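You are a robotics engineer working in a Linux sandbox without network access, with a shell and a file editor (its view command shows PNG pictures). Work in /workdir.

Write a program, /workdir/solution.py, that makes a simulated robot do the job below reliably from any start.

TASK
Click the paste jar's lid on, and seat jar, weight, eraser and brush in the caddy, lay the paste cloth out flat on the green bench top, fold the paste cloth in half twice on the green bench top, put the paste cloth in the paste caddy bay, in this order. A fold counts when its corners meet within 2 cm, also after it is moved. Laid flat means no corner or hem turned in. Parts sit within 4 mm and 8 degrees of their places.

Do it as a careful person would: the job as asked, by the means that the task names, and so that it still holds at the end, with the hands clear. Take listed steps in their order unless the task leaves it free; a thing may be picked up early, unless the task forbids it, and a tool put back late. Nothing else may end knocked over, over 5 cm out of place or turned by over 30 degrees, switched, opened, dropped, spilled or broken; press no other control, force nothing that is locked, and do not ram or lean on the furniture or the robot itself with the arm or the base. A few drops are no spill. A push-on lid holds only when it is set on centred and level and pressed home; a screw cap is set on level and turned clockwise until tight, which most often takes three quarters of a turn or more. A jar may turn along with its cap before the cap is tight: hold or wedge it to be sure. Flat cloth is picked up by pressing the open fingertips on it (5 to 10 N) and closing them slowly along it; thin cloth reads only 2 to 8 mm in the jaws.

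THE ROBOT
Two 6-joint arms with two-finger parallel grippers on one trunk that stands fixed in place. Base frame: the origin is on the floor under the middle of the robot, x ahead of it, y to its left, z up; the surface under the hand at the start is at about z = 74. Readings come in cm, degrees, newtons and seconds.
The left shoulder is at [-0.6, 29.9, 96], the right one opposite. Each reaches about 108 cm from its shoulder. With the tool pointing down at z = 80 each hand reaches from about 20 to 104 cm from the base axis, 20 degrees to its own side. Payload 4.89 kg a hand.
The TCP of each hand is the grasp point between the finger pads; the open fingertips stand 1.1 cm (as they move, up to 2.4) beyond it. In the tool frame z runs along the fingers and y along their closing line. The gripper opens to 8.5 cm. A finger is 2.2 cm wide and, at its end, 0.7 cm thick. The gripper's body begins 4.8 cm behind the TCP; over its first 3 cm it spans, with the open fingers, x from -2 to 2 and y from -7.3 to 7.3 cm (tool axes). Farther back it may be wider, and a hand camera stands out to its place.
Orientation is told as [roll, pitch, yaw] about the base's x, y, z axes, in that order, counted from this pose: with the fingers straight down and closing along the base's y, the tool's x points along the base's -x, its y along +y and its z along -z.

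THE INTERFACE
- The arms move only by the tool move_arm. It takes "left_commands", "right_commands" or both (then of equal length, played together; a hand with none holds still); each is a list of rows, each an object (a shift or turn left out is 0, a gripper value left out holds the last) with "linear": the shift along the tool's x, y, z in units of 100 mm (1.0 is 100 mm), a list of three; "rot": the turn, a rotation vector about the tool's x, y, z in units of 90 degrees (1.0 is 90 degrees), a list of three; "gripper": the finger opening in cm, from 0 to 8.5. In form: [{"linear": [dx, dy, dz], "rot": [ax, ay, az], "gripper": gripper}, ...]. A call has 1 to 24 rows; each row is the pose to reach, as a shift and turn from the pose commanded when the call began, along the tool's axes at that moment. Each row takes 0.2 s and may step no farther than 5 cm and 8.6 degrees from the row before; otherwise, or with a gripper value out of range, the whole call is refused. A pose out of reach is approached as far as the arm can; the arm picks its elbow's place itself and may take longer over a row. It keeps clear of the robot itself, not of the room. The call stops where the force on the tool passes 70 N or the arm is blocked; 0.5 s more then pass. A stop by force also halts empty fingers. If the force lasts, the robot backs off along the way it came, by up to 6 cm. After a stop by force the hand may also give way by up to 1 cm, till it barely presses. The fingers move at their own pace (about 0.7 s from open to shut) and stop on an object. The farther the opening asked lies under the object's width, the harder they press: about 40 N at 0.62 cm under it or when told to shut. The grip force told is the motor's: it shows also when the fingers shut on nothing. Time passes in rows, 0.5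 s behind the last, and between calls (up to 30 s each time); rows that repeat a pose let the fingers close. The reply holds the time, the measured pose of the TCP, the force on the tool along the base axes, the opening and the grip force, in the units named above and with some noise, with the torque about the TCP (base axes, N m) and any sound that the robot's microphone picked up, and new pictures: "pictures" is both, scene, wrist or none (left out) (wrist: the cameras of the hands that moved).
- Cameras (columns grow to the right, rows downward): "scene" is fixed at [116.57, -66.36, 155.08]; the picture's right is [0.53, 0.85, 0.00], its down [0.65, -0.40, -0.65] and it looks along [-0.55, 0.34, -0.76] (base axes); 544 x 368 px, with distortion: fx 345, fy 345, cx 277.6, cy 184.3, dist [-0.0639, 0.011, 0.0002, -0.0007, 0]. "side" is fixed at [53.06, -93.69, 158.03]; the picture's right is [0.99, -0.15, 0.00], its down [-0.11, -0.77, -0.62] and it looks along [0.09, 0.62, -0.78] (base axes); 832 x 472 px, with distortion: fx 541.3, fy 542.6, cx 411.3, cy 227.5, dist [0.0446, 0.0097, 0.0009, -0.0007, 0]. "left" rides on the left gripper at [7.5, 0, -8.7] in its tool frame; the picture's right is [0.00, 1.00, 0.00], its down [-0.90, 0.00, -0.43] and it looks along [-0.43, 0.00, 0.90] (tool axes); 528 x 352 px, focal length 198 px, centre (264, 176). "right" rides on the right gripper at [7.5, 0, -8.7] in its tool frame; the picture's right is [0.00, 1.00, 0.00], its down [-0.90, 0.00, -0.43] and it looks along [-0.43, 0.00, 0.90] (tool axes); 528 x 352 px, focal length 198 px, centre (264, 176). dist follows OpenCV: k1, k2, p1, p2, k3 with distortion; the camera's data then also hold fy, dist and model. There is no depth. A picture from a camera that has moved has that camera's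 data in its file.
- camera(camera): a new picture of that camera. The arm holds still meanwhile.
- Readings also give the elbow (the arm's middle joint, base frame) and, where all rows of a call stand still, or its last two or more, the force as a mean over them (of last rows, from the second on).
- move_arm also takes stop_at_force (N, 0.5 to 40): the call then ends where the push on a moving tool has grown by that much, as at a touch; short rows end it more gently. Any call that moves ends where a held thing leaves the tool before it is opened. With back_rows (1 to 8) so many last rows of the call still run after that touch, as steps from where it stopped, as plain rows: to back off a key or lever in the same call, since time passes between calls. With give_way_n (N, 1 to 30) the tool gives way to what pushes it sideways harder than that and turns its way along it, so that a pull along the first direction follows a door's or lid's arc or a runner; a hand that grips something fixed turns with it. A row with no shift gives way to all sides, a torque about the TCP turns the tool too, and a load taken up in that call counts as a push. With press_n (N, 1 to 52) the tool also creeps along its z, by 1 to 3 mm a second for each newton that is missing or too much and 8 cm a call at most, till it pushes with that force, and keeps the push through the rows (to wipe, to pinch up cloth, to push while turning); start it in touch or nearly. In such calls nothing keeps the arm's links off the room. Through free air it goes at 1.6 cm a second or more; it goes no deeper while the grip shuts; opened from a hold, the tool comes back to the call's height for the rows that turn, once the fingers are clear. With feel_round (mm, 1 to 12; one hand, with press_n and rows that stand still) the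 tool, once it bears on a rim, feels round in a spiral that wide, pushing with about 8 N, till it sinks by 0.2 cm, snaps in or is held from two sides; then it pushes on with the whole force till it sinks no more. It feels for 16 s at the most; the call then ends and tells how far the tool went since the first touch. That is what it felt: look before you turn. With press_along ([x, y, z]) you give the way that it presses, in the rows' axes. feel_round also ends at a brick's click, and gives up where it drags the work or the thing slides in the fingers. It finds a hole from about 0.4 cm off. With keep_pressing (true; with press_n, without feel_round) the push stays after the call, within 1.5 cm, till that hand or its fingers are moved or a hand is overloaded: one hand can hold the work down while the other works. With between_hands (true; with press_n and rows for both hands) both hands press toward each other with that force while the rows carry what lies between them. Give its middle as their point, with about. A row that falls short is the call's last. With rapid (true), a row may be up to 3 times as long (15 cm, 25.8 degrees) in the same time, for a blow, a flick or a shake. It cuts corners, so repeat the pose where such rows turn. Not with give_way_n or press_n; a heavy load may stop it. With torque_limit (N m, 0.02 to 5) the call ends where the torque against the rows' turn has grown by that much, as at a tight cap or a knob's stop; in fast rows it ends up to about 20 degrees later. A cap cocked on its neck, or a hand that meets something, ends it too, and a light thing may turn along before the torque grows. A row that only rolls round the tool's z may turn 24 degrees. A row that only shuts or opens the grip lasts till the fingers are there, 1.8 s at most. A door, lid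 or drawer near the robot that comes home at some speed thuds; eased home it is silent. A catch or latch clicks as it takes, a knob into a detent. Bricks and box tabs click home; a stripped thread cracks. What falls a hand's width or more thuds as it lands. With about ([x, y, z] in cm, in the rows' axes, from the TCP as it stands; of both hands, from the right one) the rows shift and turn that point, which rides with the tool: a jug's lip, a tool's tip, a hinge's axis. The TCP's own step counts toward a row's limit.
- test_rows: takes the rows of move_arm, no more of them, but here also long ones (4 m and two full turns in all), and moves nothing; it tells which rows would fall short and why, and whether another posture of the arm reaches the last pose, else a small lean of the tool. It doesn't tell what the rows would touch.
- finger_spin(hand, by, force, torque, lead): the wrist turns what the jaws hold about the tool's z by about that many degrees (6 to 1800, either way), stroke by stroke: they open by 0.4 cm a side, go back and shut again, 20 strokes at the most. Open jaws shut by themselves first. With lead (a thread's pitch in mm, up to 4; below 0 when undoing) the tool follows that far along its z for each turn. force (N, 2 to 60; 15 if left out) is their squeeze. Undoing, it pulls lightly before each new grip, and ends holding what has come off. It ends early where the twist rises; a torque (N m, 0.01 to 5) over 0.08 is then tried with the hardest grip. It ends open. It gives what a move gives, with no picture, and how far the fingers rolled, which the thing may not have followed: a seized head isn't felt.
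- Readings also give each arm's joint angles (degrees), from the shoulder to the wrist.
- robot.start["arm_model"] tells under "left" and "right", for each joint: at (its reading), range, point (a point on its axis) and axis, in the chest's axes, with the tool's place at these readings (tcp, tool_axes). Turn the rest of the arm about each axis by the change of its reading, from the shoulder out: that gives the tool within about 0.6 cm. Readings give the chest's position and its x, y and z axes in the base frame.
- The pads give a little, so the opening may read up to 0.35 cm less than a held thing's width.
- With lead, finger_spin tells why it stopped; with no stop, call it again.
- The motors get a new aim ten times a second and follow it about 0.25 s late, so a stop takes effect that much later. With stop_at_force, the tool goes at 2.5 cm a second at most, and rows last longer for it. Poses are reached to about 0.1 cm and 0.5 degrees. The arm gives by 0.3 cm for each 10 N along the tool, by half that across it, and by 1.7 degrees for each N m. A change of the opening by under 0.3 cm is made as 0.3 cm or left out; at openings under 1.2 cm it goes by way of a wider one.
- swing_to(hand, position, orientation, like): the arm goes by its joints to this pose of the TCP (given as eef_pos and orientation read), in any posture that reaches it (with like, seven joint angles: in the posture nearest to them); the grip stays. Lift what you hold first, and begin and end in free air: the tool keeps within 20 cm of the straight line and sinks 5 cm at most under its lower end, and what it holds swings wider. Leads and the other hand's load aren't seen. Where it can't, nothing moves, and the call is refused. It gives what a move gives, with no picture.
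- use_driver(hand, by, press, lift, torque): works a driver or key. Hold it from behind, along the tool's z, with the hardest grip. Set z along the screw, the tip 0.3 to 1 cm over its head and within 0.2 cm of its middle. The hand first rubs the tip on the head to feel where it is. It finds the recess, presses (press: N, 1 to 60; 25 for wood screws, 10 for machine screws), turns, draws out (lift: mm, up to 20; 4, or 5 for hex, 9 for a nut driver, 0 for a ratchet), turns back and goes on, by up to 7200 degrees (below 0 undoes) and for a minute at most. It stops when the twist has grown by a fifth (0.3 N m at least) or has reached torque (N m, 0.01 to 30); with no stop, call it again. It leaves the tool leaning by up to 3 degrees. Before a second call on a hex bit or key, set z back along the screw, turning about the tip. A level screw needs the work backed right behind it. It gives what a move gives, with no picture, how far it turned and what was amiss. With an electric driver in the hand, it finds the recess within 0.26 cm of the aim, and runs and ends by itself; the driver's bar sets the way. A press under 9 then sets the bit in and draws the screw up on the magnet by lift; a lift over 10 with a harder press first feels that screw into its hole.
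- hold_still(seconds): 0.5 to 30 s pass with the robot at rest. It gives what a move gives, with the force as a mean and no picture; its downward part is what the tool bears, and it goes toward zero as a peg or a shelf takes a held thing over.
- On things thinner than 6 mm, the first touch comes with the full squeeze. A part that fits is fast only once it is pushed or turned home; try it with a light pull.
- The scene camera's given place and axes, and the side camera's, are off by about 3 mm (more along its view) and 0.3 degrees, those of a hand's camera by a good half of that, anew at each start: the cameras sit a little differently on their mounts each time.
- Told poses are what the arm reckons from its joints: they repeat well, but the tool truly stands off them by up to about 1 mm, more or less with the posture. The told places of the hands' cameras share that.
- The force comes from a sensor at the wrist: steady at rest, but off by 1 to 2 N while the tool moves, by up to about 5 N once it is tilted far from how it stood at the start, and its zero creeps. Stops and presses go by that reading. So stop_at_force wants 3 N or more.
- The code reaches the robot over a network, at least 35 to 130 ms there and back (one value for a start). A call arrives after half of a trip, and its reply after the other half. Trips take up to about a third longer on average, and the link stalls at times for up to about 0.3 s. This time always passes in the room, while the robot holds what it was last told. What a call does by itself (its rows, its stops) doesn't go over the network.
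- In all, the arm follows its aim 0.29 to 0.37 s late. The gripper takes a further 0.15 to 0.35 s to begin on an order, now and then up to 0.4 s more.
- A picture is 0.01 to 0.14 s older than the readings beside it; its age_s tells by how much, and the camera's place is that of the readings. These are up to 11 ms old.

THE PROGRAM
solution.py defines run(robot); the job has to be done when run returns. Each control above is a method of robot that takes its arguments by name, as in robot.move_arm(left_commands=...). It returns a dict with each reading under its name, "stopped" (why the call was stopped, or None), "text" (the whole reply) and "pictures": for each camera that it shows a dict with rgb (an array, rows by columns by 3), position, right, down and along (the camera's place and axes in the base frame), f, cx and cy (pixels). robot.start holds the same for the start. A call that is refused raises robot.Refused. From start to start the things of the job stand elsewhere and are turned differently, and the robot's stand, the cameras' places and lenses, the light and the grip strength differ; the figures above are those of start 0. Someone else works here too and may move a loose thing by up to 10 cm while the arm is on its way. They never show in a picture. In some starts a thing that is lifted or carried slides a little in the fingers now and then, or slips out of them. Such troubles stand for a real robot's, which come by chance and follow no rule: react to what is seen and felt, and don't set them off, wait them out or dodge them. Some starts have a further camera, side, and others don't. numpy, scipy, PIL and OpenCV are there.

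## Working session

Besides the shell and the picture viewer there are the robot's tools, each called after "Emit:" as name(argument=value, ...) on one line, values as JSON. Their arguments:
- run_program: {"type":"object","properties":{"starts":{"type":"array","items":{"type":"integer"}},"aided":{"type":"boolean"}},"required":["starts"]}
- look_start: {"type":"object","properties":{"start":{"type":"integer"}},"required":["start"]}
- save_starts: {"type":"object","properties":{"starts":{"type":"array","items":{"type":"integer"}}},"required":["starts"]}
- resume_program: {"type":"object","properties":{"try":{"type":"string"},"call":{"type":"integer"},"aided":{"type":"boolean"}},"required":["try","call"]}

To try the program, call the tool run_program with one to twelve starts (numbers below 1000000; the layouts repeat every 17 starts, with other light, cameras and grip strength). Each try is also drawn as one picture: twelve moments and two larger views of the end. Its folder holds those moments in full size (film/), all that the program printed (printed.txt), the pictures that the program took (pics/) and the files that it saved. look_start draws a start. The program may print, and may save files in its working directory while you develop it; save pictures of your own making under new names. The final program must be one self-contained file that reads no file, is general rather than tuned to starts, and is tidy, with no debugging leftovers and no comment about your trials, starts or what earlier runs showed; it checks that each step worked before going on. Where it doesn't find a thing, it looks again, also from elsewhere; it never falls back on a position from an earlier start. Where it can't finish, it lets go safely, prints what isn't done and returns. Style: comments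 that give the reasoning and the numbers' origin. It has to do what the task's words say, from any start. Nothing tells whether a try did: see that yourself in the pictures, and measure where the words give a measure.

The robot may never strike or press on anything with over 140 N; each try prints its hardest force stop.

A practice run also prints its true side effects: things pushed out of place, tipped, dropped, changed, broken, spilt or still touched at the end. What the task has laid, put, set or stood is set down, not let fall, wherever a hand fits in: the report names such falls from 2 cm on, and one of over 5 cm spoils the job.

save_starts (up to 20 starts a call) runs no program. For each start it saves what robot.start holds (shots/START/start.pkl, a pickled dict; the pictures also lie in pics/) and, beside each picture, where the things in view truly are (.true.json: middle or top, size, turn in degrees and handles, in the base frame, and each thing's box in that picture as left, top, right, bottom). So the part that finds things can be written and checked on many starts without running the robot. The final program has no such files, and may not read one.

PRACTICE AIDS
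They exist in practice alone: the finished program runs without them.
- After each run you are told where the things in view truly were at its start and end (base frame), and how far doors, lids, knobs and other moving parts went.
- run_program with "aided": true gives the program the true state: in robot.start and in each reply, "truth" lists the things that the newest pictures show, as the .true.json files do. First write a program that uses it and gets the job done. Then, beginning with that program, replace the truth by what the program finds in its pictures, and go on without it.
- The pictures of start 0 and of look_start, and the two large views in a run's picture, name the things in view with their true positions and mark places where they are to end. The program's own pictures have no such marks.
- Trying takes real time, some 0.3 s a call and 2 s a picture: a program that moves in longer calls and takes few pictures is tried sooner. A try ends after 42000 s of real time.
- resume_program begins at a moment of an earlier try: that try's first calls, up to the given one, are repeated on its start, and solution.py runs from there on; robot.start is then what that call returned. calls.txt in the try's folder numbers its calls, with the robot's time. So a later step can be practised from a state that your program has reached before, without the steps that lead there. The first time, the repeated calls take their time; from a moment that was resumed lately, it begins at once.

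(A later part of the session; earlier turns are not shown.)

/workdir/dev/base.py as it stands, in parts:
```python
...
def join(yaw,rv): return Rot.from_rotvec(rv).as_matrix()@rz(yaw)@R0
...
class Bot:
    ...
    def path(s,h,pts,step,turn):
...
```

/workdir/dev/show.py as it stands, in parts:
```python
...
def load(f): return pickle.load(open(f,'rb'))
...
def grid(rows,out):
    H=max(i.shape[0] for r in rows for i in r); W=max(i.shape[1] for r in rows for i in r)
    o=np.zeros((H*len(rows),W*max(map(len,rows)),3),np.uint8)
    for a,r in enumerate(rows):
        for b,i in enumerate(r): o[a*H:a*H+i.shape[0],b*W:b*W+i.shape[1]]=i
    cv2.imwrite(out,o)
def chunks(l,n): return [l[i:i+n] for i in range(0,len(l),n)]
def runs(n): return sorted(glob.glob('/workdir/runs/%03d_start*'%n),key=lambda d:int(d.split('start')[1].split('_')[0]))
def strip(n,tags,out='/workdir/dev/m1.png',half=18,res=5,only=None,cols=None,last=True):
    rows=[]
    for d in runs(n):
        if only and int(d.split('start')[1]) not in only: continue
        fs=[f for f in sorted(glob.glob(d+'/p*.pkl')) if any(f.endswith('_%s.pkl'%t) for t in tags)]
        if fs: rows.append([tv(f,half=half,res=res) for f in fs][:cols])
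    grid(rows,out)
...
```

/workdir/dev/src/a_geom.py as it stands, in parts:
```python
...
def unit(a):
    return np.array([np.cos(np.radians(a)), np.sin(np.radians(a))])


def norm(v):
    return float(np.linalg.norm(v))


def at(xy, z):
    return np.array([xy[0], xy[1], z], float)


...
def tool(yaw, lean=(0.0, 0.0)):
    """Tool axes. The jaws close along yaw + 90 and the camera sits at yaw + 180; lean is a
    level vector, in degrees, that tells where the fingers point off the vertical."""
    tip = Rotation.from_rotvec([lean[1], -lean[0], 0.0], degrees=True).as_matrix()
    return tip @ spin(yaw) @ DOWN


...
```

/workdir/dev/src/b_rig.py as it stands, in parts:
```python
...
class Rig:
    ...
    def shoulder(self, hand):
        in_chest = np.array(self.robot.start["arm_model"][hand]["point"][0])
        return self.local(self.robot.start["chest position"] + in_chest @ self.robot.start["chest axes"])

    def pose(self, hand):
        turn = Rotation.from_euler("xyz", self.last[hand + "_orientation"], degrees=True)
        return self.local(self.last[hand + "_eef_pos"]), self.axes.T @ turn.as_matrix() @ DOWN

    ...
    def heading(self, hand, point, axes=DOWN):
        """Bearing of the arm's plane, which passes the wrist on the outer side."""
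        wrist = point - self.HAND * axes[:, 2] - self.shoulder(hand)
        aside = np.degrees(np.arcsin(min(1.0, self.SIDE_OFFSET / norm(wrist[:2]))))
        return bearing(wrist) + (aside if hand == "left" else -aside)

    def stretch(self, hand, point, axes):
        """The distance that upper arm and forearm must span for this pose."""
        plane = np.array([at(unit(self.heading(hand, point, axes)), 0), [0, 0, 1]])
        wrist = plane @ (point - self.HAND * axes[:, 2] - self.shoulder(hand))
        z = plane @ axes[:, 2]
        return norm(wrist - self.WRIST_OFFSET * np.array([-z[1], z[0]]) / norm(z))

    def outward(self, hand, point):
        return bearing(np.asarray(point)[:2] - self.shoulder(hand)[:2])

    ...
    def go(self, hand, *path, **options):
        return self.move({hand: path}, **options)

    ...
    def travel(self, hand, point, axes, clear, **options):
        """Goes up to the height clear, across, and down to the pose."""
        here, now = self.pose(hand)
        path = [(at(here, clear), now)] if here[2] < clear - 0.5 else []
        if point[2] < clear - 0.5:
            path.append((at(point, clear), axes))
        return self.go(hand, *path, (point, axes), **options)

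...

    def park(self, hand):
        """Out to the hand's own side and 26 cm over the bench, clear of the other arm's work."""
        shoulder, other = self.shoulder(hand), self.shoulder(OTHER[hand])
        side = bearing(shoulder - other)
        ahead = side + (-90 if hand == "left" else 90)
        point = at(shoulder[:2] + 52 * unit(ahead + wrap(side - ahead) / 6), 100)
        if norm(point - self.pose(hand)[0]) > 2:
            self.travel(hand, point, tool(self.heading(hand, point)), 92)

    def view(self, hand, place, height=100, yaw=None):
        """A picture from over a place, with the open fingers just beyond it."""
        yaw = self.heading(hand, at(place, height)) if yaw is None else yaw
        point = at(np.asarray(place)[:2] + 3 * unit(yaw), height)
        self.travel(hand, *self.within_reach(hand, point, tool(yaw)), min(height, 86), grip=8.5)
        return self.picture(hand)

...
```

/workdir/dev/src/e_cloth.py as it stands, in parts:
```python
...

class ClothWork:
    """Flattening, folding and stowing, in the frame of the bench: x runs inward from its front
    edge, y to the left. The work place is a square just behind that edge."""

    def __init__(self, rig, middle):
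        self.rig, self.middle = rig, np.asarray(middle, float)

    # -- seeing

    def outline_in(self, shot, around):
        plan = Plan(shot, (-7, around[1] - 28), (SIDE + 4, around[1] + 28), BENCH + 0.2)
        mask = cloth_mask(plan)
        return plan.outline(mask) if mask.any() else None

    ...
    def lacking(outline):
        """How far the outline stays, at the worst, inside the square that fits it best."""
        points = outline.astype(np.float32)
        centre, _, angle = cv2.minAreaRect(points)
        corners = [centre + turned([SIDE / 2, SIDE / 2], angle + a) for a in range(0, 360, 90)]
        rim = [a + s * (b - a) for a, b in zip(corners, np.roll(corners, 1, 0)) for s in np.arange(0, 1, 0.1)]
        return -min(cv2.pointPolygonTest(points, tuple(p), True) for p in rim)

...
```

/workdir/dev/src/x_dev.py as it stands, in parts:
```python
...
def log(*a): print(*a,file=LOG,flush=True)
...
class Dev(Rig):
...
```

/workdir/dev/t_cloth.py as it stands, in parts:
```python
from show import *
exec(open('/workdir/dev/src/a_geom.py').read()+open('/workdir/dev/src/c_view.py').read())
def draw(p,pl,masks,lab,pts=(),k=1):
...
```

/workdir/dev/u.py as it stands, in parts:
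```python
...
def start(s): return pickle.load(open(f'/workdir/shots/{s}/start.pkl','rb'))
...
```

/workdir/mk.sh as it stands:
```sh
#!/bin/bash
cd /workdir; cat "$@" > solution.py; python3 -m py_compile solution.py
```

View /workdir/start0/pics/000_side.png

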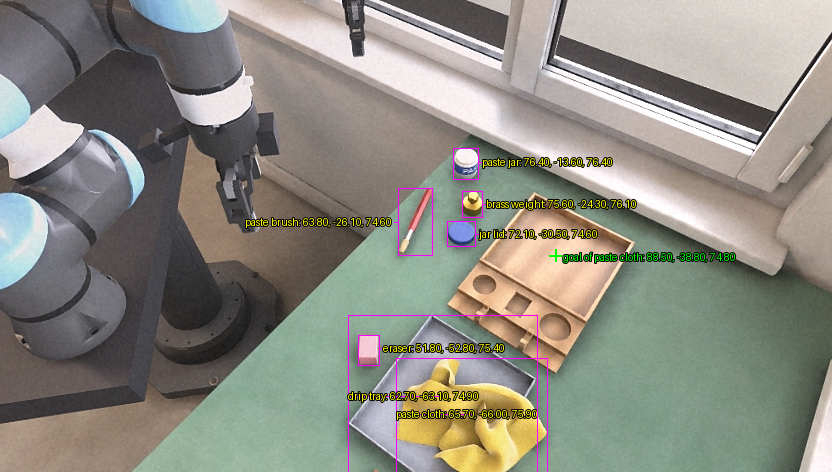

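```bash
cd /workdir && python3 - <<'E'
import re
s=open('dev/src/b_rig.py').read()
a=s.index('    def park(self, hand):'); b=s.index('    def view(self')
s=s[:a]+'''    def park(self, hand):
        """Drawn back and 26 cm up, a little to the hand's own side of the work."""
        away = self.outward(hand, (11, -50)) + (25 if hand == "left" else -25)
        point = at(self.shoulder(hand)[:2] + 52 * unit(away), 100)
        if norm(point - self.pose(hand)[0]) > 2:
            self.travel(hand, point, tool(self.heading(hand, point)), 92)

'''+s[b:]
open('dev/src/b_rig.py','w').write(s)
E
cat > dev/e8.py <<'E'
def rows(b,h,poses):
    here,frame=b.pose(h)
    return [{"linear":((p-here)@frame/10).tolist(),"rot":(Rotation.from_matrix(frame.T@R).as_rotvec(degrees=True)/90).tolist()} for p,R in poses]
def run(robot):
    b=Dev(robot); skew=b.shoulder('left')[0]<-69; yc=-37 if skew else -63; out=[]
    log(b.shoulder('left'),b.shoulder('right'))
    b.park('left'); b.park('right'); first=True
    for yawR in (0,180):
        b.go('right',(np.array([18,yc-8,95.]),tool(yawR if yawR==0 else 175)),grip=0); b.go('left',(np.array([-14,yc+5,95.]),tool(0)),grip=0)
        for a in (0,-45):
          for y in ((yc-13,yc,yc+18) if a==0 else (yc-8,)):
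            for z in ((76.6,96) if a==0 else (76.6,)):
                for lr in (-10,0,10,20):
                    for ll in (0,10,20,30):
                        u=unit(a); spans=np.arange(30,7,-1.)
                        c=np.array([13.5,y]); P={'left':[],'right':[]}
                        for s in spans:
                            for h,sg,le,yw in(('left',-1,ll,0),('right',1,lr,yawR)):
                                R=tool(a+yw,le*u); P[h].append((at(c+sg*u*s/2,z-2.4)-2.4*R[:,2],R))
                        try: r=robot.test_rows(left_commands=rows(b,'left',P['left']),right_commands=rows(b,'right',P['right']))
                        except robot.Refused as e: r={'text':'REFUSED '+str(e)}
                        if first: log({k:v for k,v in r.items()}); first=False
                        out.append((yawR,a,y,z,lr,ll,r['text'],[[round(b.stretch(h,*p),1) for p in P[h]] for h in P]))
    pickle.dump(out,open('out.pkl','wb'))
E
./mk.sh dev/src/{a_geom,b_rig,c_view,x_dev}.py dev/e8.py; python3 -c "
import pickle;s=pickle.load(open('shots/0/start.pkl','rb'));print(s['arm_model'])"
```

```text
{'left': {'at': [28.77, 23.21, 0.0, 82.59, 105.89, 89.96, 28.72], 'range': [[-170.0, 170.0], [-95.0, 112.0], [0.0, 0.0], [2.0, 164.0], [-66.0, 273.0], [-170.0, 170.0], [-175.0, 175.0]], 'point': [[6.0, 42.0, 0.0], [-0.64, 29.9, 0.0], [-0.64, 29.9, 0.0], [20.35, 33.32, 39.06], [53.41, 15.17, 28.39], [47.3, 4.04, 28.39], [56.07, -0.79, 18.4]], 'axis': [[0.0, 0.0, -1.0], [0.4813, 0.8766, 0.0], [0.0, 0.0, 0.0], [0.4813, 0.8766, 0.0], [-0.4813, -0.8766, 0.0], [0.8766, -0.4813, 0.0016], [-0.0011, 0.0013, 1.0]], 'slides': [False, False, False, False, False, False, False], 'tcp': [56.09, -0.8, 4.2], 'tool_axes': [[-1.0, 0.0008, -0.0011], [0.0008, 1.0, -0.0013], [0.0011, -0.0013, -1.0]]},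 'right': {'at': [-27.96, -25.69, 0.0, 121.99, 96.28, 90.01, -27.96], 'range': [[-170.0, 170.0], [-95.0, 112.0], [0.0, 0.0], [2.0, 164.0], [-66.0, 273.0], [-170.0, 170.0], [-175.0, 175.0]], 'point': [[6.0, -42.0, 0.0], [12.47, -29.81, 0.0], [12.47, -29.81, 0.0], [-9.95, -32.74, 38.3], [24.47, -51.01, 34.0], [30.42, -39.8, 34.0], [39.25, -44.48, 23.99]], 'axis': [[0.0, 0.0, 1.0], [0.4689, 0.8832, 0.0], [0.0, 0.0, 0.0], [0.4689, 0.8832, 0.0], [-0.4689, -0.8832, 0.0], [-0.8832, 0.4689, 0.0005], [-0.0005, 0.0001, -1.0]], 'slides': [False, False, False, False, False, False, False], 'tcp': [39.24, -44.48, 9.79], 'tool_axes': [[-1.0, 0.0, 0.0005], [0.0, 1.0, 0.0001], [-0.0005, 0.0001, -1.0]]}}
```

Emit:
run_program(starts=[0,11], aided=true)

```text
start 0: the program ran to its end; ended at 27 s after 230 calls; force stops 0; side effects: none; picture: runs/018_start0/film.png
truly, at the start (base frame, cm): paste jar middle [76.4, -13.6, 76.4], turned 132.0 degrees; brass weight middle [75.6, -24.3, 76.1], turned -46.0 degrees; eraser middle [51.8, -52.8, 75.4], turned -99.0 degrees; paste brush middle [63.8, -26.1, 74.6], turned 152.0 degrees; jar lid middle [72.1, -30.5, 74.6], turned 140.0 degrees; paste cloth middle [65.7, -66.0, 75.9], its own corners [[66.5, -56.8, 74.5], [54.5, -67.3, 74.5], [59.5, -71.2, 76.0], [73.5, -69.7, 74.1]], 38% lying open; green bench top top [59.4, -79.2, 74.0], turned -135.0 degrees; paste caddy bay top [88.5, -38.8, 74.8], turned -135.0 degrees; second right window handle middle [89.4, -0.5, 117.7], turned to 0.0 degrees (shut 0.0, open 90.0); drip tray middle [62.7, -63.1, 74.9], turned -133.0 degrees; letter k block middle [51.3, -75.6, 76.0], turned -135.0 degrees
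truly, at the end (base frame, cm): paste jar middle [76.4, -13.6, 76.4], turned 132.0 degrees; brass weight middle [75.6, -24.3, 76.1], turned -46.0 degrees; eraser middle [51.8, -52.8, 75.4], turned -99.0 degrees; paste brush middle [63.8, -26.1, 74.6], turned 152.0 degrees; jar lid middle [72.1, -30.5, 74.6], turned 140.0 degrees; paste cloth middle [65.7, -66.0, 75.9], its own corners [[66.5, -56.8, 74.5], [54.5, -67.3, 74.5], [59.5, -71.2, 76.0], [73.5, -69.7, 74.1]], 38% lying open; green bench top top [59.4, -79.2, 74.0], turned -135.0 degrees; paste caddy bay top [88.5, -38.8, 74.8], turned -135.0 degrees; letter k block middle [51.3, -75.6, 76.0], turned -135.0 degrees; drip tray middle [62.7, -63.1, 74.9], turned -133.0 degrees; letter m block middle [47.9, -79.0, 76.0], turned -135.0 degrees; letter o block middle [54.7, -79.0, 76.0], turned -135.0 degrees; letter r block middle [51.3, -82.4, 76.0], turned -135.0 degrees; type spacer middle [44.5, -82.4, 75.8], turned -135.0 degrees; type board middle [51.3, -82.4, 74.6], turned -135.0 degrees; letter e block middle [47.9, -85.8, 76.0], turned -135.0 degrees
truly, parts that move: second right window handle turns from 0 (shut) to 90 (open) degrees: 0 at the start, 0 to 0 on the way, 0 at the end

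start 11: the program ran to its end; ended at 34 s after 230 calls; force stops 0; side effects: none; picture: runs/018_start11/film.png
truly, at the start (base frame, cm): paste jar middle [78.1, 46.5, 76.4], turned 8.0 degrees; brass weight middle [77.4, 13.6, 76.1], turned -84.0 degrees; eraser middle [78.0, 54.3, 75.4], turned 62.0 degrees; paste brush middle [72.6, 29.0, 74.6], turned 178.0 degrees; jar lid middle [79.2, 28.6, 74.6], turned -168.0 degrees; paste cloth middle [97.9, 9.7, 75.9], its own corners [[92.8, 16.7, 74.5], [91.2, 1.0, 74.5], [97.6, 1.7, 77.3], [104.6, 14.0, 74.1]], 37% lying open; green bench top top [103.0, -4.0, 74.0], turned -90.0 degrees; paste caddy bay top [95.0, 45.1, 74.8], turned -90.0 degrees; second right window handle middle [68.6, 72.8, 117.7], turned to 0.0 degrees (shut 0.0, open 90.0)
truly, at the end (base frame, cm): paste jar middle [78.1, 46.5, 76.4], turned 8.0 degrees; brass weight middle [77.4, 13.6, 76.1], turned -84.0 degrees; eraser middle [78.0, 54.3, 75.4], turned 62.0 degrees; paste brush middle [72.6, 29.0, 74.6], turned 178.0 degrees; jar lid middle [79.2, 28.6, 74.6], turned -168.0 degrees; paste cloth middle [97.9, 9.7, 75.9], its own corners [[92.8, 16.7, 74.5], [91.2, 1.0, 74.5], [97.6, 1.7, 77.3], [104.6, 14.0, 74.1]], 37% lying open; green bench top top [103.0, -4.0, 74.0], turned -90.0 degrees; paste caddy bay top [95.0, 45.1, 74.8], turned -90.0 degrees; type spacer middle [94.7, -16.8, 75.8], turned -90.0 degrees; type chase middle [96.5, -32.4, 75.5], turned -90.0 degrees; letter m block middle [94.7, -12.0, 76.0], turned -90.0 degrees; letter e block middle [99.5, -16.8, 76.0], turned -90.0 degrees; letter r block middle [99.5, -12.0, 76.0], turned -90.0 degrees; letter k block middle [94.7, -7.2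, 76.0], turned -90.0 degrees; type board middle [99.5, -12.0, 74.6], turned -90.0 degrees; letter t block middle [104.3, -16.8, 76.0], turned -90.0 degrees
truly, parts that move: second right window handle turns from 0 (shut) to 90 (open) degrees: 0 at the start, 0 to 0 on the way, 0 at the end
```

```bash
cd /workdir && cut -c1-900 runs/018_start0/log.txt; python3 - <<'E'
import pickle,re,collections
for s in (0,11):
    O=pickle.load(open('runs/018_start%d/out.pkl'%s,'rb'))
    print(O[0][6][:500]); print(O[40][6][:500])
    T=collections.OrderedDict()
    for yaw,a,y,z,lr,ll,t,st in O:
        m=[int(x) for x in re.findall(r'row (\d+): the arm would meet',t)]
        j=re.findall(r'row (\d+): joint',t)
        T.setdefault((yaw,a,y,z),{}).setdefault(lr,[]).append(('%2d'%(31-min(m)) if m else ' .')+('j' if j else ' '))
    for k,v in T.items(): print(s,k,' | '.join('%d: '%lr+''.join(x) for lr,x in v.items()))
E
```

```text
[-84.45377293  -1.15108917  95.99      ] [-25.05680331 -60.54805879  95.99      ]
{'stopped': None, 'text': 'left hand would fall short: row 1, 2, 3, 4, 5, 6, 7, 8, 9, 10, 11, 12, 13, 14, 15, 16, 17, 18, 19, 20, 21, 22, 23 (row 1: the arm would meet the other arm; short by 12.5 cm and 0.0 degrees; no clear posture reaches the last pose from here)\nright hand would fall short: row 1 (row 1: the arm would meet the other arm; short by 8.5 cm and 4.0 degrees; another posture of the arm reaches the last pose)', 'left hand would fall short': 'row 1, 2, 3, 4, 5, 6, 7, 8, 9, 10, 11, 12, 13, 14, 15, 16, 17, 18, 19, 20, 21, 22, 23 (row 1: the arm would meet the other arm; short by 12.5 cm and 0.0 degrees; no clear posture reaches the last pose from here)', 'right hand would fall short': 'row 1 (row 1: the arm would meet the other arm; short by 8.5 cm and 4.0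 degrees; another posture of the arm reaches the last pose)', 'truth': [{'name': 'paste jar', 'centre': [76.4, -13.6, 76.4
left hand would fall short: row 1, 2, 3, 4, 5, 6, 7, 8, 9, 10, 11, 12, 13, 14, 15, 16, 17, 18, 19, 20, 21, 22, 23 (row 1: the arm would meet the other arm; short by 12.5 cm and 0.0 degrees; no clear posture reaches the last pose from here)
right hand would fall short: row 1 (row 1: the arm would meet the other arm; short by 8.5 cm and 4.0 degrees; another posture of the arm reaches the last pose)
left hand would fall short: row 7, 8, 9, 10, 11, 12, 13, 14, 15, 16, 17, 18, 19, 20, 21, 22, 23 (row 7: joint 3 at its end (1 is at the shoulder); short by 0.5 cm and 0.0 degrees; no clear posture reaches the last pose from here)
right hand would fall short: row 9 (row 9: the arm would meet the other arm; short by 0.6 cm and 0.0 degrees; another posture of the arm reaches the last pose)
0 (0, 0, -50, 76.6) -10: 30 30 30 30  | 0: 30 30 30 30  | 10: 30 30 30 30  | 20: 30 30 30 30 
0 (0, 0, -50, 96) -10: 30 30 30 30  | 0: 30 30 30 30  | 10: 30j30 30 30  | 20: 14j30 30 30 
0 (0, 0, -37, 76.6) -10:  .j .j .  .  | 0: 14j13j .  .  | 10: 22j .j . 11  | 20: 28j .j21 17 
0 (0, 0, -37, 96) -10:  .j .j .j .  | 0:  .j .j .j .  | 10: 15j17j .j .  | 20: 23j .j .j17 
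0 (0, 0, -19, 76.6) -10:  .j .  .  .  | 0:  .j .  .  .  | 10:  .j .  .  .  | 20:  .j . 15  . 
0 (0, 0, -19, 96) -10:  .j .j .  .  | 0:  .j 8j .  .  | 10: 16j .j .  .  | 20: 23  .j . 10 
0 (0, -45, -45, 76.6) -10:  .j .j .j .  | 0:  .j .j .j .  | 10:  .j .j .j .  | 20:  8j .j .j . 
0 (180, 0, -50, 76.6) -10: 30j30j30j30j | 0: 30j30j30j30  | 10: 30j30j30j30j | 20: 30j30j30j30 
0 (180, 0, -50, 96) -10: 30j30j30j30j | 0:  .j30j30j30j | 10:  .j30j30j30j | 20:  .j30j30j30j
0 (180, 0, -37, 76.6) -10:  .j .j .  .  | 0: 14j13j .  .  | 10: 22j .j . 11  | 20: 28j .j21 17 
0 (180, 0, -37, 96) -10:  .j .j .j .  | 0:  .j .j .j .  | 10: 15j17j .j11  | 20: 23j .j21 17 
0 (180, 0, -19, 76.6) -10:  .j .  .  .  | 0:  .j .  .  .  | 10:  .j . 10  .  | 20:  .j . 15  . 
0 (180, 0, -19, 96) -10:  .j .j .  .  | 0:  8j 9j .  .  | 10: 17j .j .  .  | 20:  .j .j15  . 
0 (180, -45, -45, 76.6) -10:  .j .j .j .  | 0:  .j .j .j .  | 10:  .j .j .j .  | 20:  8j .j .j . 
left hand would fall short: row 4, 5, 6, 7, 8, 9, 10, 11, 12, 13, 14, 15, 16, 17, 18, 19, 20, 21, 22, 23 (row 4: joint 3 at its end (1 is at the shoulder); short by 0.7 cm and 0.0 degrees; no clear posture reaches the last pose from here)
right hand would fall short: row 1, 2, 3 (row 1: the arm would meet the other arm; short by 3.4 cm and 2.0 degrees; another posture of the arm reaches the last pose)
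right hand would fall short: row 7 (row 7: the arm would meet the other arm; short by 0.5 cm and 0.0 degrees; another posture of the arm reaches the last pose)
11 (0, 0, -76, 76.6) -10: 30j30j30j30  | 0:  .j .j11  .  | 10: 21j .j .j12  | 20: 28 25  .j . 
11 (0, 0, -76, 96) -10: 30j30 30 30  | 0:  8j30 30 30  | 10: 16j .j30 30  | 20:  .j22j .j .j
11 (0, 0, -63, 76.6) -10: 15j30 30 30  | 0:  . 15  . 30  | 10: 24 20 16  .  | 20:  . 25  .  . 
11 (0, 0, -63, 96) -10: 15j .j .j30  | 0:  .j .j .j30  | 10:  .j20  .  .  | 20:  .j25  .  . 
11 (0, 0, -45, 76.6) -10: 13j 9j .j .j | 0:  .j14j .j .j | 10: 23  .  .  .  | 20: 27  .  .  . 
11 (0, 0, -45, 96) -10:  8j .j .j .j | 0: 17j14j .j .j | 10: 23j .j .j .j | 20: 27  .  .  . 
11 (0, -45, -71, 76.6) -10:  .j .  .  .  | 0: 10j .  .  .  | 10:  .j .  .  .  | 20:  .j . 11  . 
11 (180, 0, -76, 76.6) -10:  .j .j .j .j | 0:  .j .j .j .j | 10:  .j .j12j 8j | 20: 28j22j18j14j
11 (180, 0, -76, 96) -10:  .j30j30j30j | 0:  .j .j30j30j | 10:  .j .j .j .j | 20:  .j .j .j14j
11 (180, 0, -63, 76.6) -10: 15j .j30 30  | 0:  . 15  . 30  | 10: 24 20 16  .  | 20:  . 25  .  . 
11 (180, 0, -63, 96) -10: 15j10j . 30  | 0:  .j15j .j30  | 10: 24 20 16 30  | 20:  .j25  .  . 
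11 (180, 0, -45, 76.6) -10: 13j 9j .j .j | 0:  .j14j .j .j | 10: 23  .  .  .  | 20: 27  .  .  . 
11 (180, 0, -45, 96) -10:  .j .j .j .j | 0: 17j14j .j .j | 10: 23j .j .j10j | 20: 27  .  .  . 
11 (180, -45, -71, 76.6) -10:  .j .  .  .  | 0: 10j .  .  .  | 10:  .j11  .  .  | 20:  .j .  .  . 
```

```bash
cd /workdir && cat > dev/kin.py <<'E'
"""true link positions of the arms (dev only)"""
import numpy as np
def links(S,hand,p,R):
    """S: base point of the arm; returns named points"""
    sg=1 if hand=='left' else -1; z=R[:,2]; W=p-24.2*z; d=W-S; r=np.hypot(*d[:2])
    h=np.arctan2(d[1],d[0])+sg*np.arcsin(13.4/r); f=np.array([np.cos(h),np.sin(h),0]); n=-sg*np.array([-f[1],f[0],0])
    zz=np.array([f@z,z[2]]); a=np.array([-zz[1],zz[0]])/np.linalg.norm(zz); W2=W-10*(a[0]*f+[0,0,a[1]]); W1=W2-12.7*n
    q=np.array([f@(W1-S),W1[2]-S[2]]); L=min(np.linalg.norm(q),81.69); al=np.arccos((42.5**2+L*L-39.2**2)/(2*42.5*L))+np.arctan2(q[1],q[0])
    E=S+42.5*(np.cos(al)*f+[0,0,np.sin(al)])
    return dict(S=S+13.8*n,Ei=E+13.8*n,E=E+.7*n,W1=W1,W2=W2,W=W,F=p-14.2*z,B=p-4.8*z,T=p,C=p+R@[7.5,0,-8.7],C0=p-8.7*z,L=np.linalg.norm(q))
SEG=dict(upper=('S','Ei'),fore=('E','W1'),w1=('W1','W2'),w2=('W2','W'),w3=('W','F'),body=('F','B'),cam=('C0','C'))
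def sd(a,b,c,d):
    t=np.linspace(0,1,21)[:,None]; return np.linalg.norm((a+t*(b-a))[:,None]-(c+t*(d-c))[None],axis=-1).min()
def gaps(A,B): return sorted((sd(A[a],A[b],B[c],B[d]),i,j) for i,(a,b) in SEG.items() for j,(c,d) in SEG.items())
E
python3 - <<'E'
import sys,pickle,re; sys.path.insert(0,'dev'); from kin import *
exec(open('dev/src/a_geom.py').read())
for s in (0,11):
    l=open('runs/018_start%d/log.txt'%s).readline(); v=[float(x) for x in re.findall(r'-?\d+\.\d+',l)]; S={'left':np.array(v[:3]),'right':np.array(v[3:])}
    for yaw,a,y,z,lr,ll,t,st in pickle.load(open('runs/018_start%d/out.pkl'%s,'rb')):
        m=[int(x) for x in re.findall(r'row (\d+): the arm would meet',t)]
        if not m or min(m)<2 or 'joint' in t: continue
        sp=31-min(m); u=unit(a); c=np.array([13.5,y]); K=[]
        for h,sg,le,yw in(('left',-1,ll,0),('right',1,lr,yaw)):
            R=tool(a+yw,le*u); K.append(links(S[h],h,at(c+sg*u*sp/2,z-2.4)-2.4*R[:,2],R))
        print(s,yaw,a,y,z,'lr',lr,'ll',ll,'span',sp,[(round(g,1),i,j) for g,i,j in gaps(*K)[:3]].__repr__().replace('np.float64',''),re.findall(r'short by (\S+)',t))
E
```

```text
0 0 0 -37 76.6 lr 10 ll 30 span 11 [((6.3), 'body', 'cam'), ((7.2), 'cam', 'cam'), ((9.8), 'w3', 'w1')] ['0.4']
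0 0 0 -37 76.6 lr 20 ll 20 span 21 [((10.2), 'w3', 'w1'), ((10.2), 'w3', 'w2'), ((10.6), 'body', 'w1')] ['0.4']
0 0 0 -37 76.6 lr 20 ll 30 span 17 [((9.9), 'body', 'cam'), ((10.0), 'w3', 'w1'), ((10.0), 'w3', 'w2')] ['0.5']
0 0 0 -37 96 lr 20 ll 30 span 17 [((9.9), 'body', 'cam'), ((10.0), 'w3', 'w1'), ((10.0), 'w3', 'w2')] ['0.4']
0 0 0 -19 76.6 lr 20 ll 20 span 15 [((6.7), 'body', 'cam'), ((7.9), 'w3', 'w1'), ((7.9), 'w3', 'w2')] ['0.3']
0 0 0 -19 96 lr 20 ll 0 span 23 [((7.7), 'w3', 'w1'), ((7.7), 'w3', 'w2'), ((9.0), 'w2', 'w1')] ['0.4']
0 0 0 -19 96 lr 20 ll 30 span 10 [((3.2), 'body', 'cam'), ((5.0), 'cam', 'cam'), ((7.6), 'w3', 'w1')] ['0.3']
0 180 0 -37 76.6 lr 10 ll 30 span 11 [((9.8), 'w3', 'w1'), ((9.8), 'w3', 'w2'), ((10.5), 'w2', 'w1')] ['0.4']
0 180 0 -37 76.6 lr 20 ll 20 span 21 [((10.2), 'w3', 'w1'), ((10.2), 'w3', 'w2'), ((10.6), 'body', 'w1')] ['0.4']
0 180 0 -37 76.6 lr 20 ll 30 span 17 [((10.0), 'w3', 'w1'), ((10.0), 'w3', 'w2'), ((10.4), 'body', 'w1')] ['0.5']
0 180 0 -37 96 lr 10 ll 30 span 11 [((9.8), 'w3', 'w1'), ((9.8), 'w3', 'w2'), ((10.5), 'w2', 'w1')] ['0.3']
0 180 0 -37 96 lr 20 ll 20 span 21 [((10.2), 'w3', 'w1'), ((10.2), 'w3', 'w2'), ((10.6), 'body', 'w1')] ['0.4']
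0 180 0 -37 96 lr 20 ll 30 span 17 [((10.0), 'w3', 'w1'), ((10.0), 'w3', 'w2'), ((10.4), 'body', 'w1')] ['0.5']
0 180 0 -19 76.6 lr 10 ll 20 span 10 [((7.9), 'w3', 'w1'), ((7.9), 'w3', 'w2'), ((8.2), 'w2', 'w1')] ['0.4']
0 180 0 -19 76.6 lr 20 ll 20 span 15 [((7.9), 'w3', 'w1'), ((7.9), 'w3', 'w2'), ((9.2), 'body', 'w1')] ['0.4']
0 180 0 -19 96 lr 20 ll 20 span 15 [((7.9), 'w3', 'w1'), ((7.9), 'w3', 'w2'), ((9.2), 'body', 'w1')] ['0.3']
11 0 0 -76 76.6 lr 0 ll 20 span 11 [((7.1), 'body', 'cam'), ((7.3), 'cam', 'cam'), ((10.0), 'w3', 'w1')] ['0.4']
11 0 0 -76 76.6 lr 10 ll 30 span 12 [((7.1), 'body', 'cam'), ((8.2), 'cam', 'cam'), ((10.1), 'w3', 'w1')] ['0.4']
11 0 0 -76 76.6 lr 20 ll 0 span 28 [((9.5), 'w3', 'w1'), ((9.5), 'w3', 'w2'), ((10.7), 'body', 'w1')] ['0.3', '0.4']
11 0 0 -76 76.6 lr 20 ll 10 span 25 [((10.1), 'w3', 'w1'), ((10.2), 'w3', 'w2'), ((10.7), 'body', 'w1')] ['0.4']
11 0 0 -63 76.6 lr 0 ll 10 span 15 [((9.3), 'body', 'cam'), ((9.4), 'cam', 'cam'), ((9.7), 'w3', 'w1')] ['0.5']
11 0 0 -63 76.6 lr 10 ll 0 span 24 [((9.7), 'w3', 'w1'), ((9.7), 'w3', 'w2'), ((9.9), 'w2', 'w1')] ['0.5']
11 0 0 -63 76.6 lr 10 ll 10 span 20 [((9.9), 'w3', 'w1'), ((9.9), 'w3', 'w2'), ((10.5), 'w2', 'w1')] ['0.3']
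11 0 0 -63 76.6 lr 10 ll 20 span 16 [((9.6), 'body', 'cam'), ((10.0), 'w3', 'w1'), ((10.0), 'w3', 'w2')] ['0.5']
11 0 0 -63 76.6 lr 20 ll 10 span 25 [((10.3), 'w3', 'w1'), ((10.3), 'w3', 'w2'), ((10.9), 'body', 'w1')] ['0.4']
11 0 0 -63 96 lr 10 ll 10 span 20 [((9.9), 'w3', 'w1'), ((9.9), 'w3', 'w2'), ((10.5), 'w2', 'w1')] ['0.4']
11 0 0 -63 96 lr 20 ll 10 span 25 [((10.3), 'w3', 'w1'), ((10.3), 'w3', 'w2'), ((10.9), 'body', 'w1')] ['0.5']
11 0 0 -45 76.6 lr 10 ll 0 span 23 [((9.7), 'w3', 'w1'), ((9.7), 'w3', 'w2'), ((9.9), 'w2', 'w1')] ['0.4']
11 0 0 -45 76.6 lr 20 ll 0 span 27 [((9.6), 'w3', 'w1'), ((9.6), 'w3', 'w2'), ((10.7), 'w2', 'w1')] ['0.3']
11 0 0 -45 96 lr 20 ll 0 span 27 [((9.6), 'w3', 'w1'), ((9.6), 'w3', 'w2'), ((10.7), 'w2', 'w1')] ['0.4']
11 0 -45 -71 76.6 lr 20 ll 20 span 11 [((2.8), 'body', 'cam'), ((4.7), 'cam', 'cam'), ((7.6), 'w3', 'w2')] ['0.4']
11 180 0 -63 76.6 lr 0 ll 10 span 15 [((9.7), 'w3', 'w1'), ((9.7), 'w3', 'w2'), ((9.8), 'w2', 'w1')] ['0.4']
11 180 0 -63 76.6 lr 10 ll 0 span 24 [((9.7), 'w3', 'w1'), ((9.7), 'w3', 'w2'), ((9.9), 'w2', 'w1')] ['0.5']
11 180 0 -63 76.6 lr 10 ll 10 span 20 [((9.9), 'w3', 'w1'), ((9.9), 'w3', 'w2'), ((10.5), 'w2', 'w1')] ['0.3']
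11 180 0 -63 76.6 lr 10 ll 20 span 16 [((10.0), 'w3', 'w1'), ((10.0), 'w3', 'w2'), ((10.8), 'w2', 'w1')] ['0.5']
11 180 0 -63 76.6 lr 20 ll 10 span 25 [((10.3), 'w3', 'w1'), ((10.3), 'w3', 'w2'), ((10.9), 'body', 'w1')] ['0.4']
11 180 0 -63 96 lr 10 ll 0 span 24 [((9.7), 'w3', 'w1'), ((9.7), 'w3', 'w2'), ((9.9), 'w2', 'w1')] ['0.5']
11 180 0 -63 96 lr 10 ll 10 span 20 [((9.9), 'w3', 'w1'), ((9.9), 'w3', 'w2'), ((10.5), 'w2', 'w1')] ['0.3']
11 180 0 -63 96 lr 10 ll 20 span 16 [((10.0), 'w3', 'w1'), ((10.0), 'w3', 'w2'), ((10.8), 'w2', 'w1')] ['0.5']
11 180 0 -63 96 lr 20 ll 10 span 25 [((10.3), 'w3', 'w1'), ((10.3), 'w3', 'w2'), ((10.9), 'body', 'w1')] ['0.4']
11 180 0 -45 76.6 lr 10 ll 0 span 23 [((9.7), 'w3', 'w1'), ((9.7), 'w3', 'w2'), ((9.9), 'w2', 'w1')] ['0.4']
11 180 0 -45 76.6 lr 20 ll 0 span 27 [((9.6), 'w3', 'w1'), ((9.6), 'w3', 'w2'), ((10.7), 'w2', 'w1')] ['0.3']
11 180 0 -45 96 lr 20 ll 0 span 27 [((9.6), 'w3', 'w1'), ((9.6), 'w3', 'w2'), ((10.7), 'w2', 'w1')] ['0.4']
11 180 -45 -71 76.6 lr 10 ll 10 span 11 [((7.8), 'w3', 'w2'), ((8.0), 'w2', 'w2'), ((8.2), 'w3', 'w1')] ['0.3']
```

```bash
cd /workdir
python3 - <<'E'
import sys; sys.path.insert(0,'dev'); from show import *
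G={}; exec(open('dev/src/a_geom.py').read()+open('dev/src/b_rig.py').read()+open('dev/src/c_view.py').read()+open('dev/src/e_cloth.py').read(),G)
ims=[]
for d in runs(17):
    for f in sorted(glob.glob(d+'/p*laid.pkl'))[:2]:
        p=load(f); W=G['ClothWork'](None,[13,0]); c=p['corners'].mean(0); o=W.outline_in(p,c)
        im=tv(f,half=19,res=6)
        for q in o[::3]: cv2.circle(im,(int((c[1]+19-q[1])*6),int((c[0]+19-q[0])*6)),0,(255,0,0),-1)
        cv2.putText(im,'%.1f'%W.lacking(o),(3,220),0,.5,(0,0,255),1); ims.append(im)
grid(chunks(ims,6),'dev/m1.png')
E
```

```text
(no output)
```

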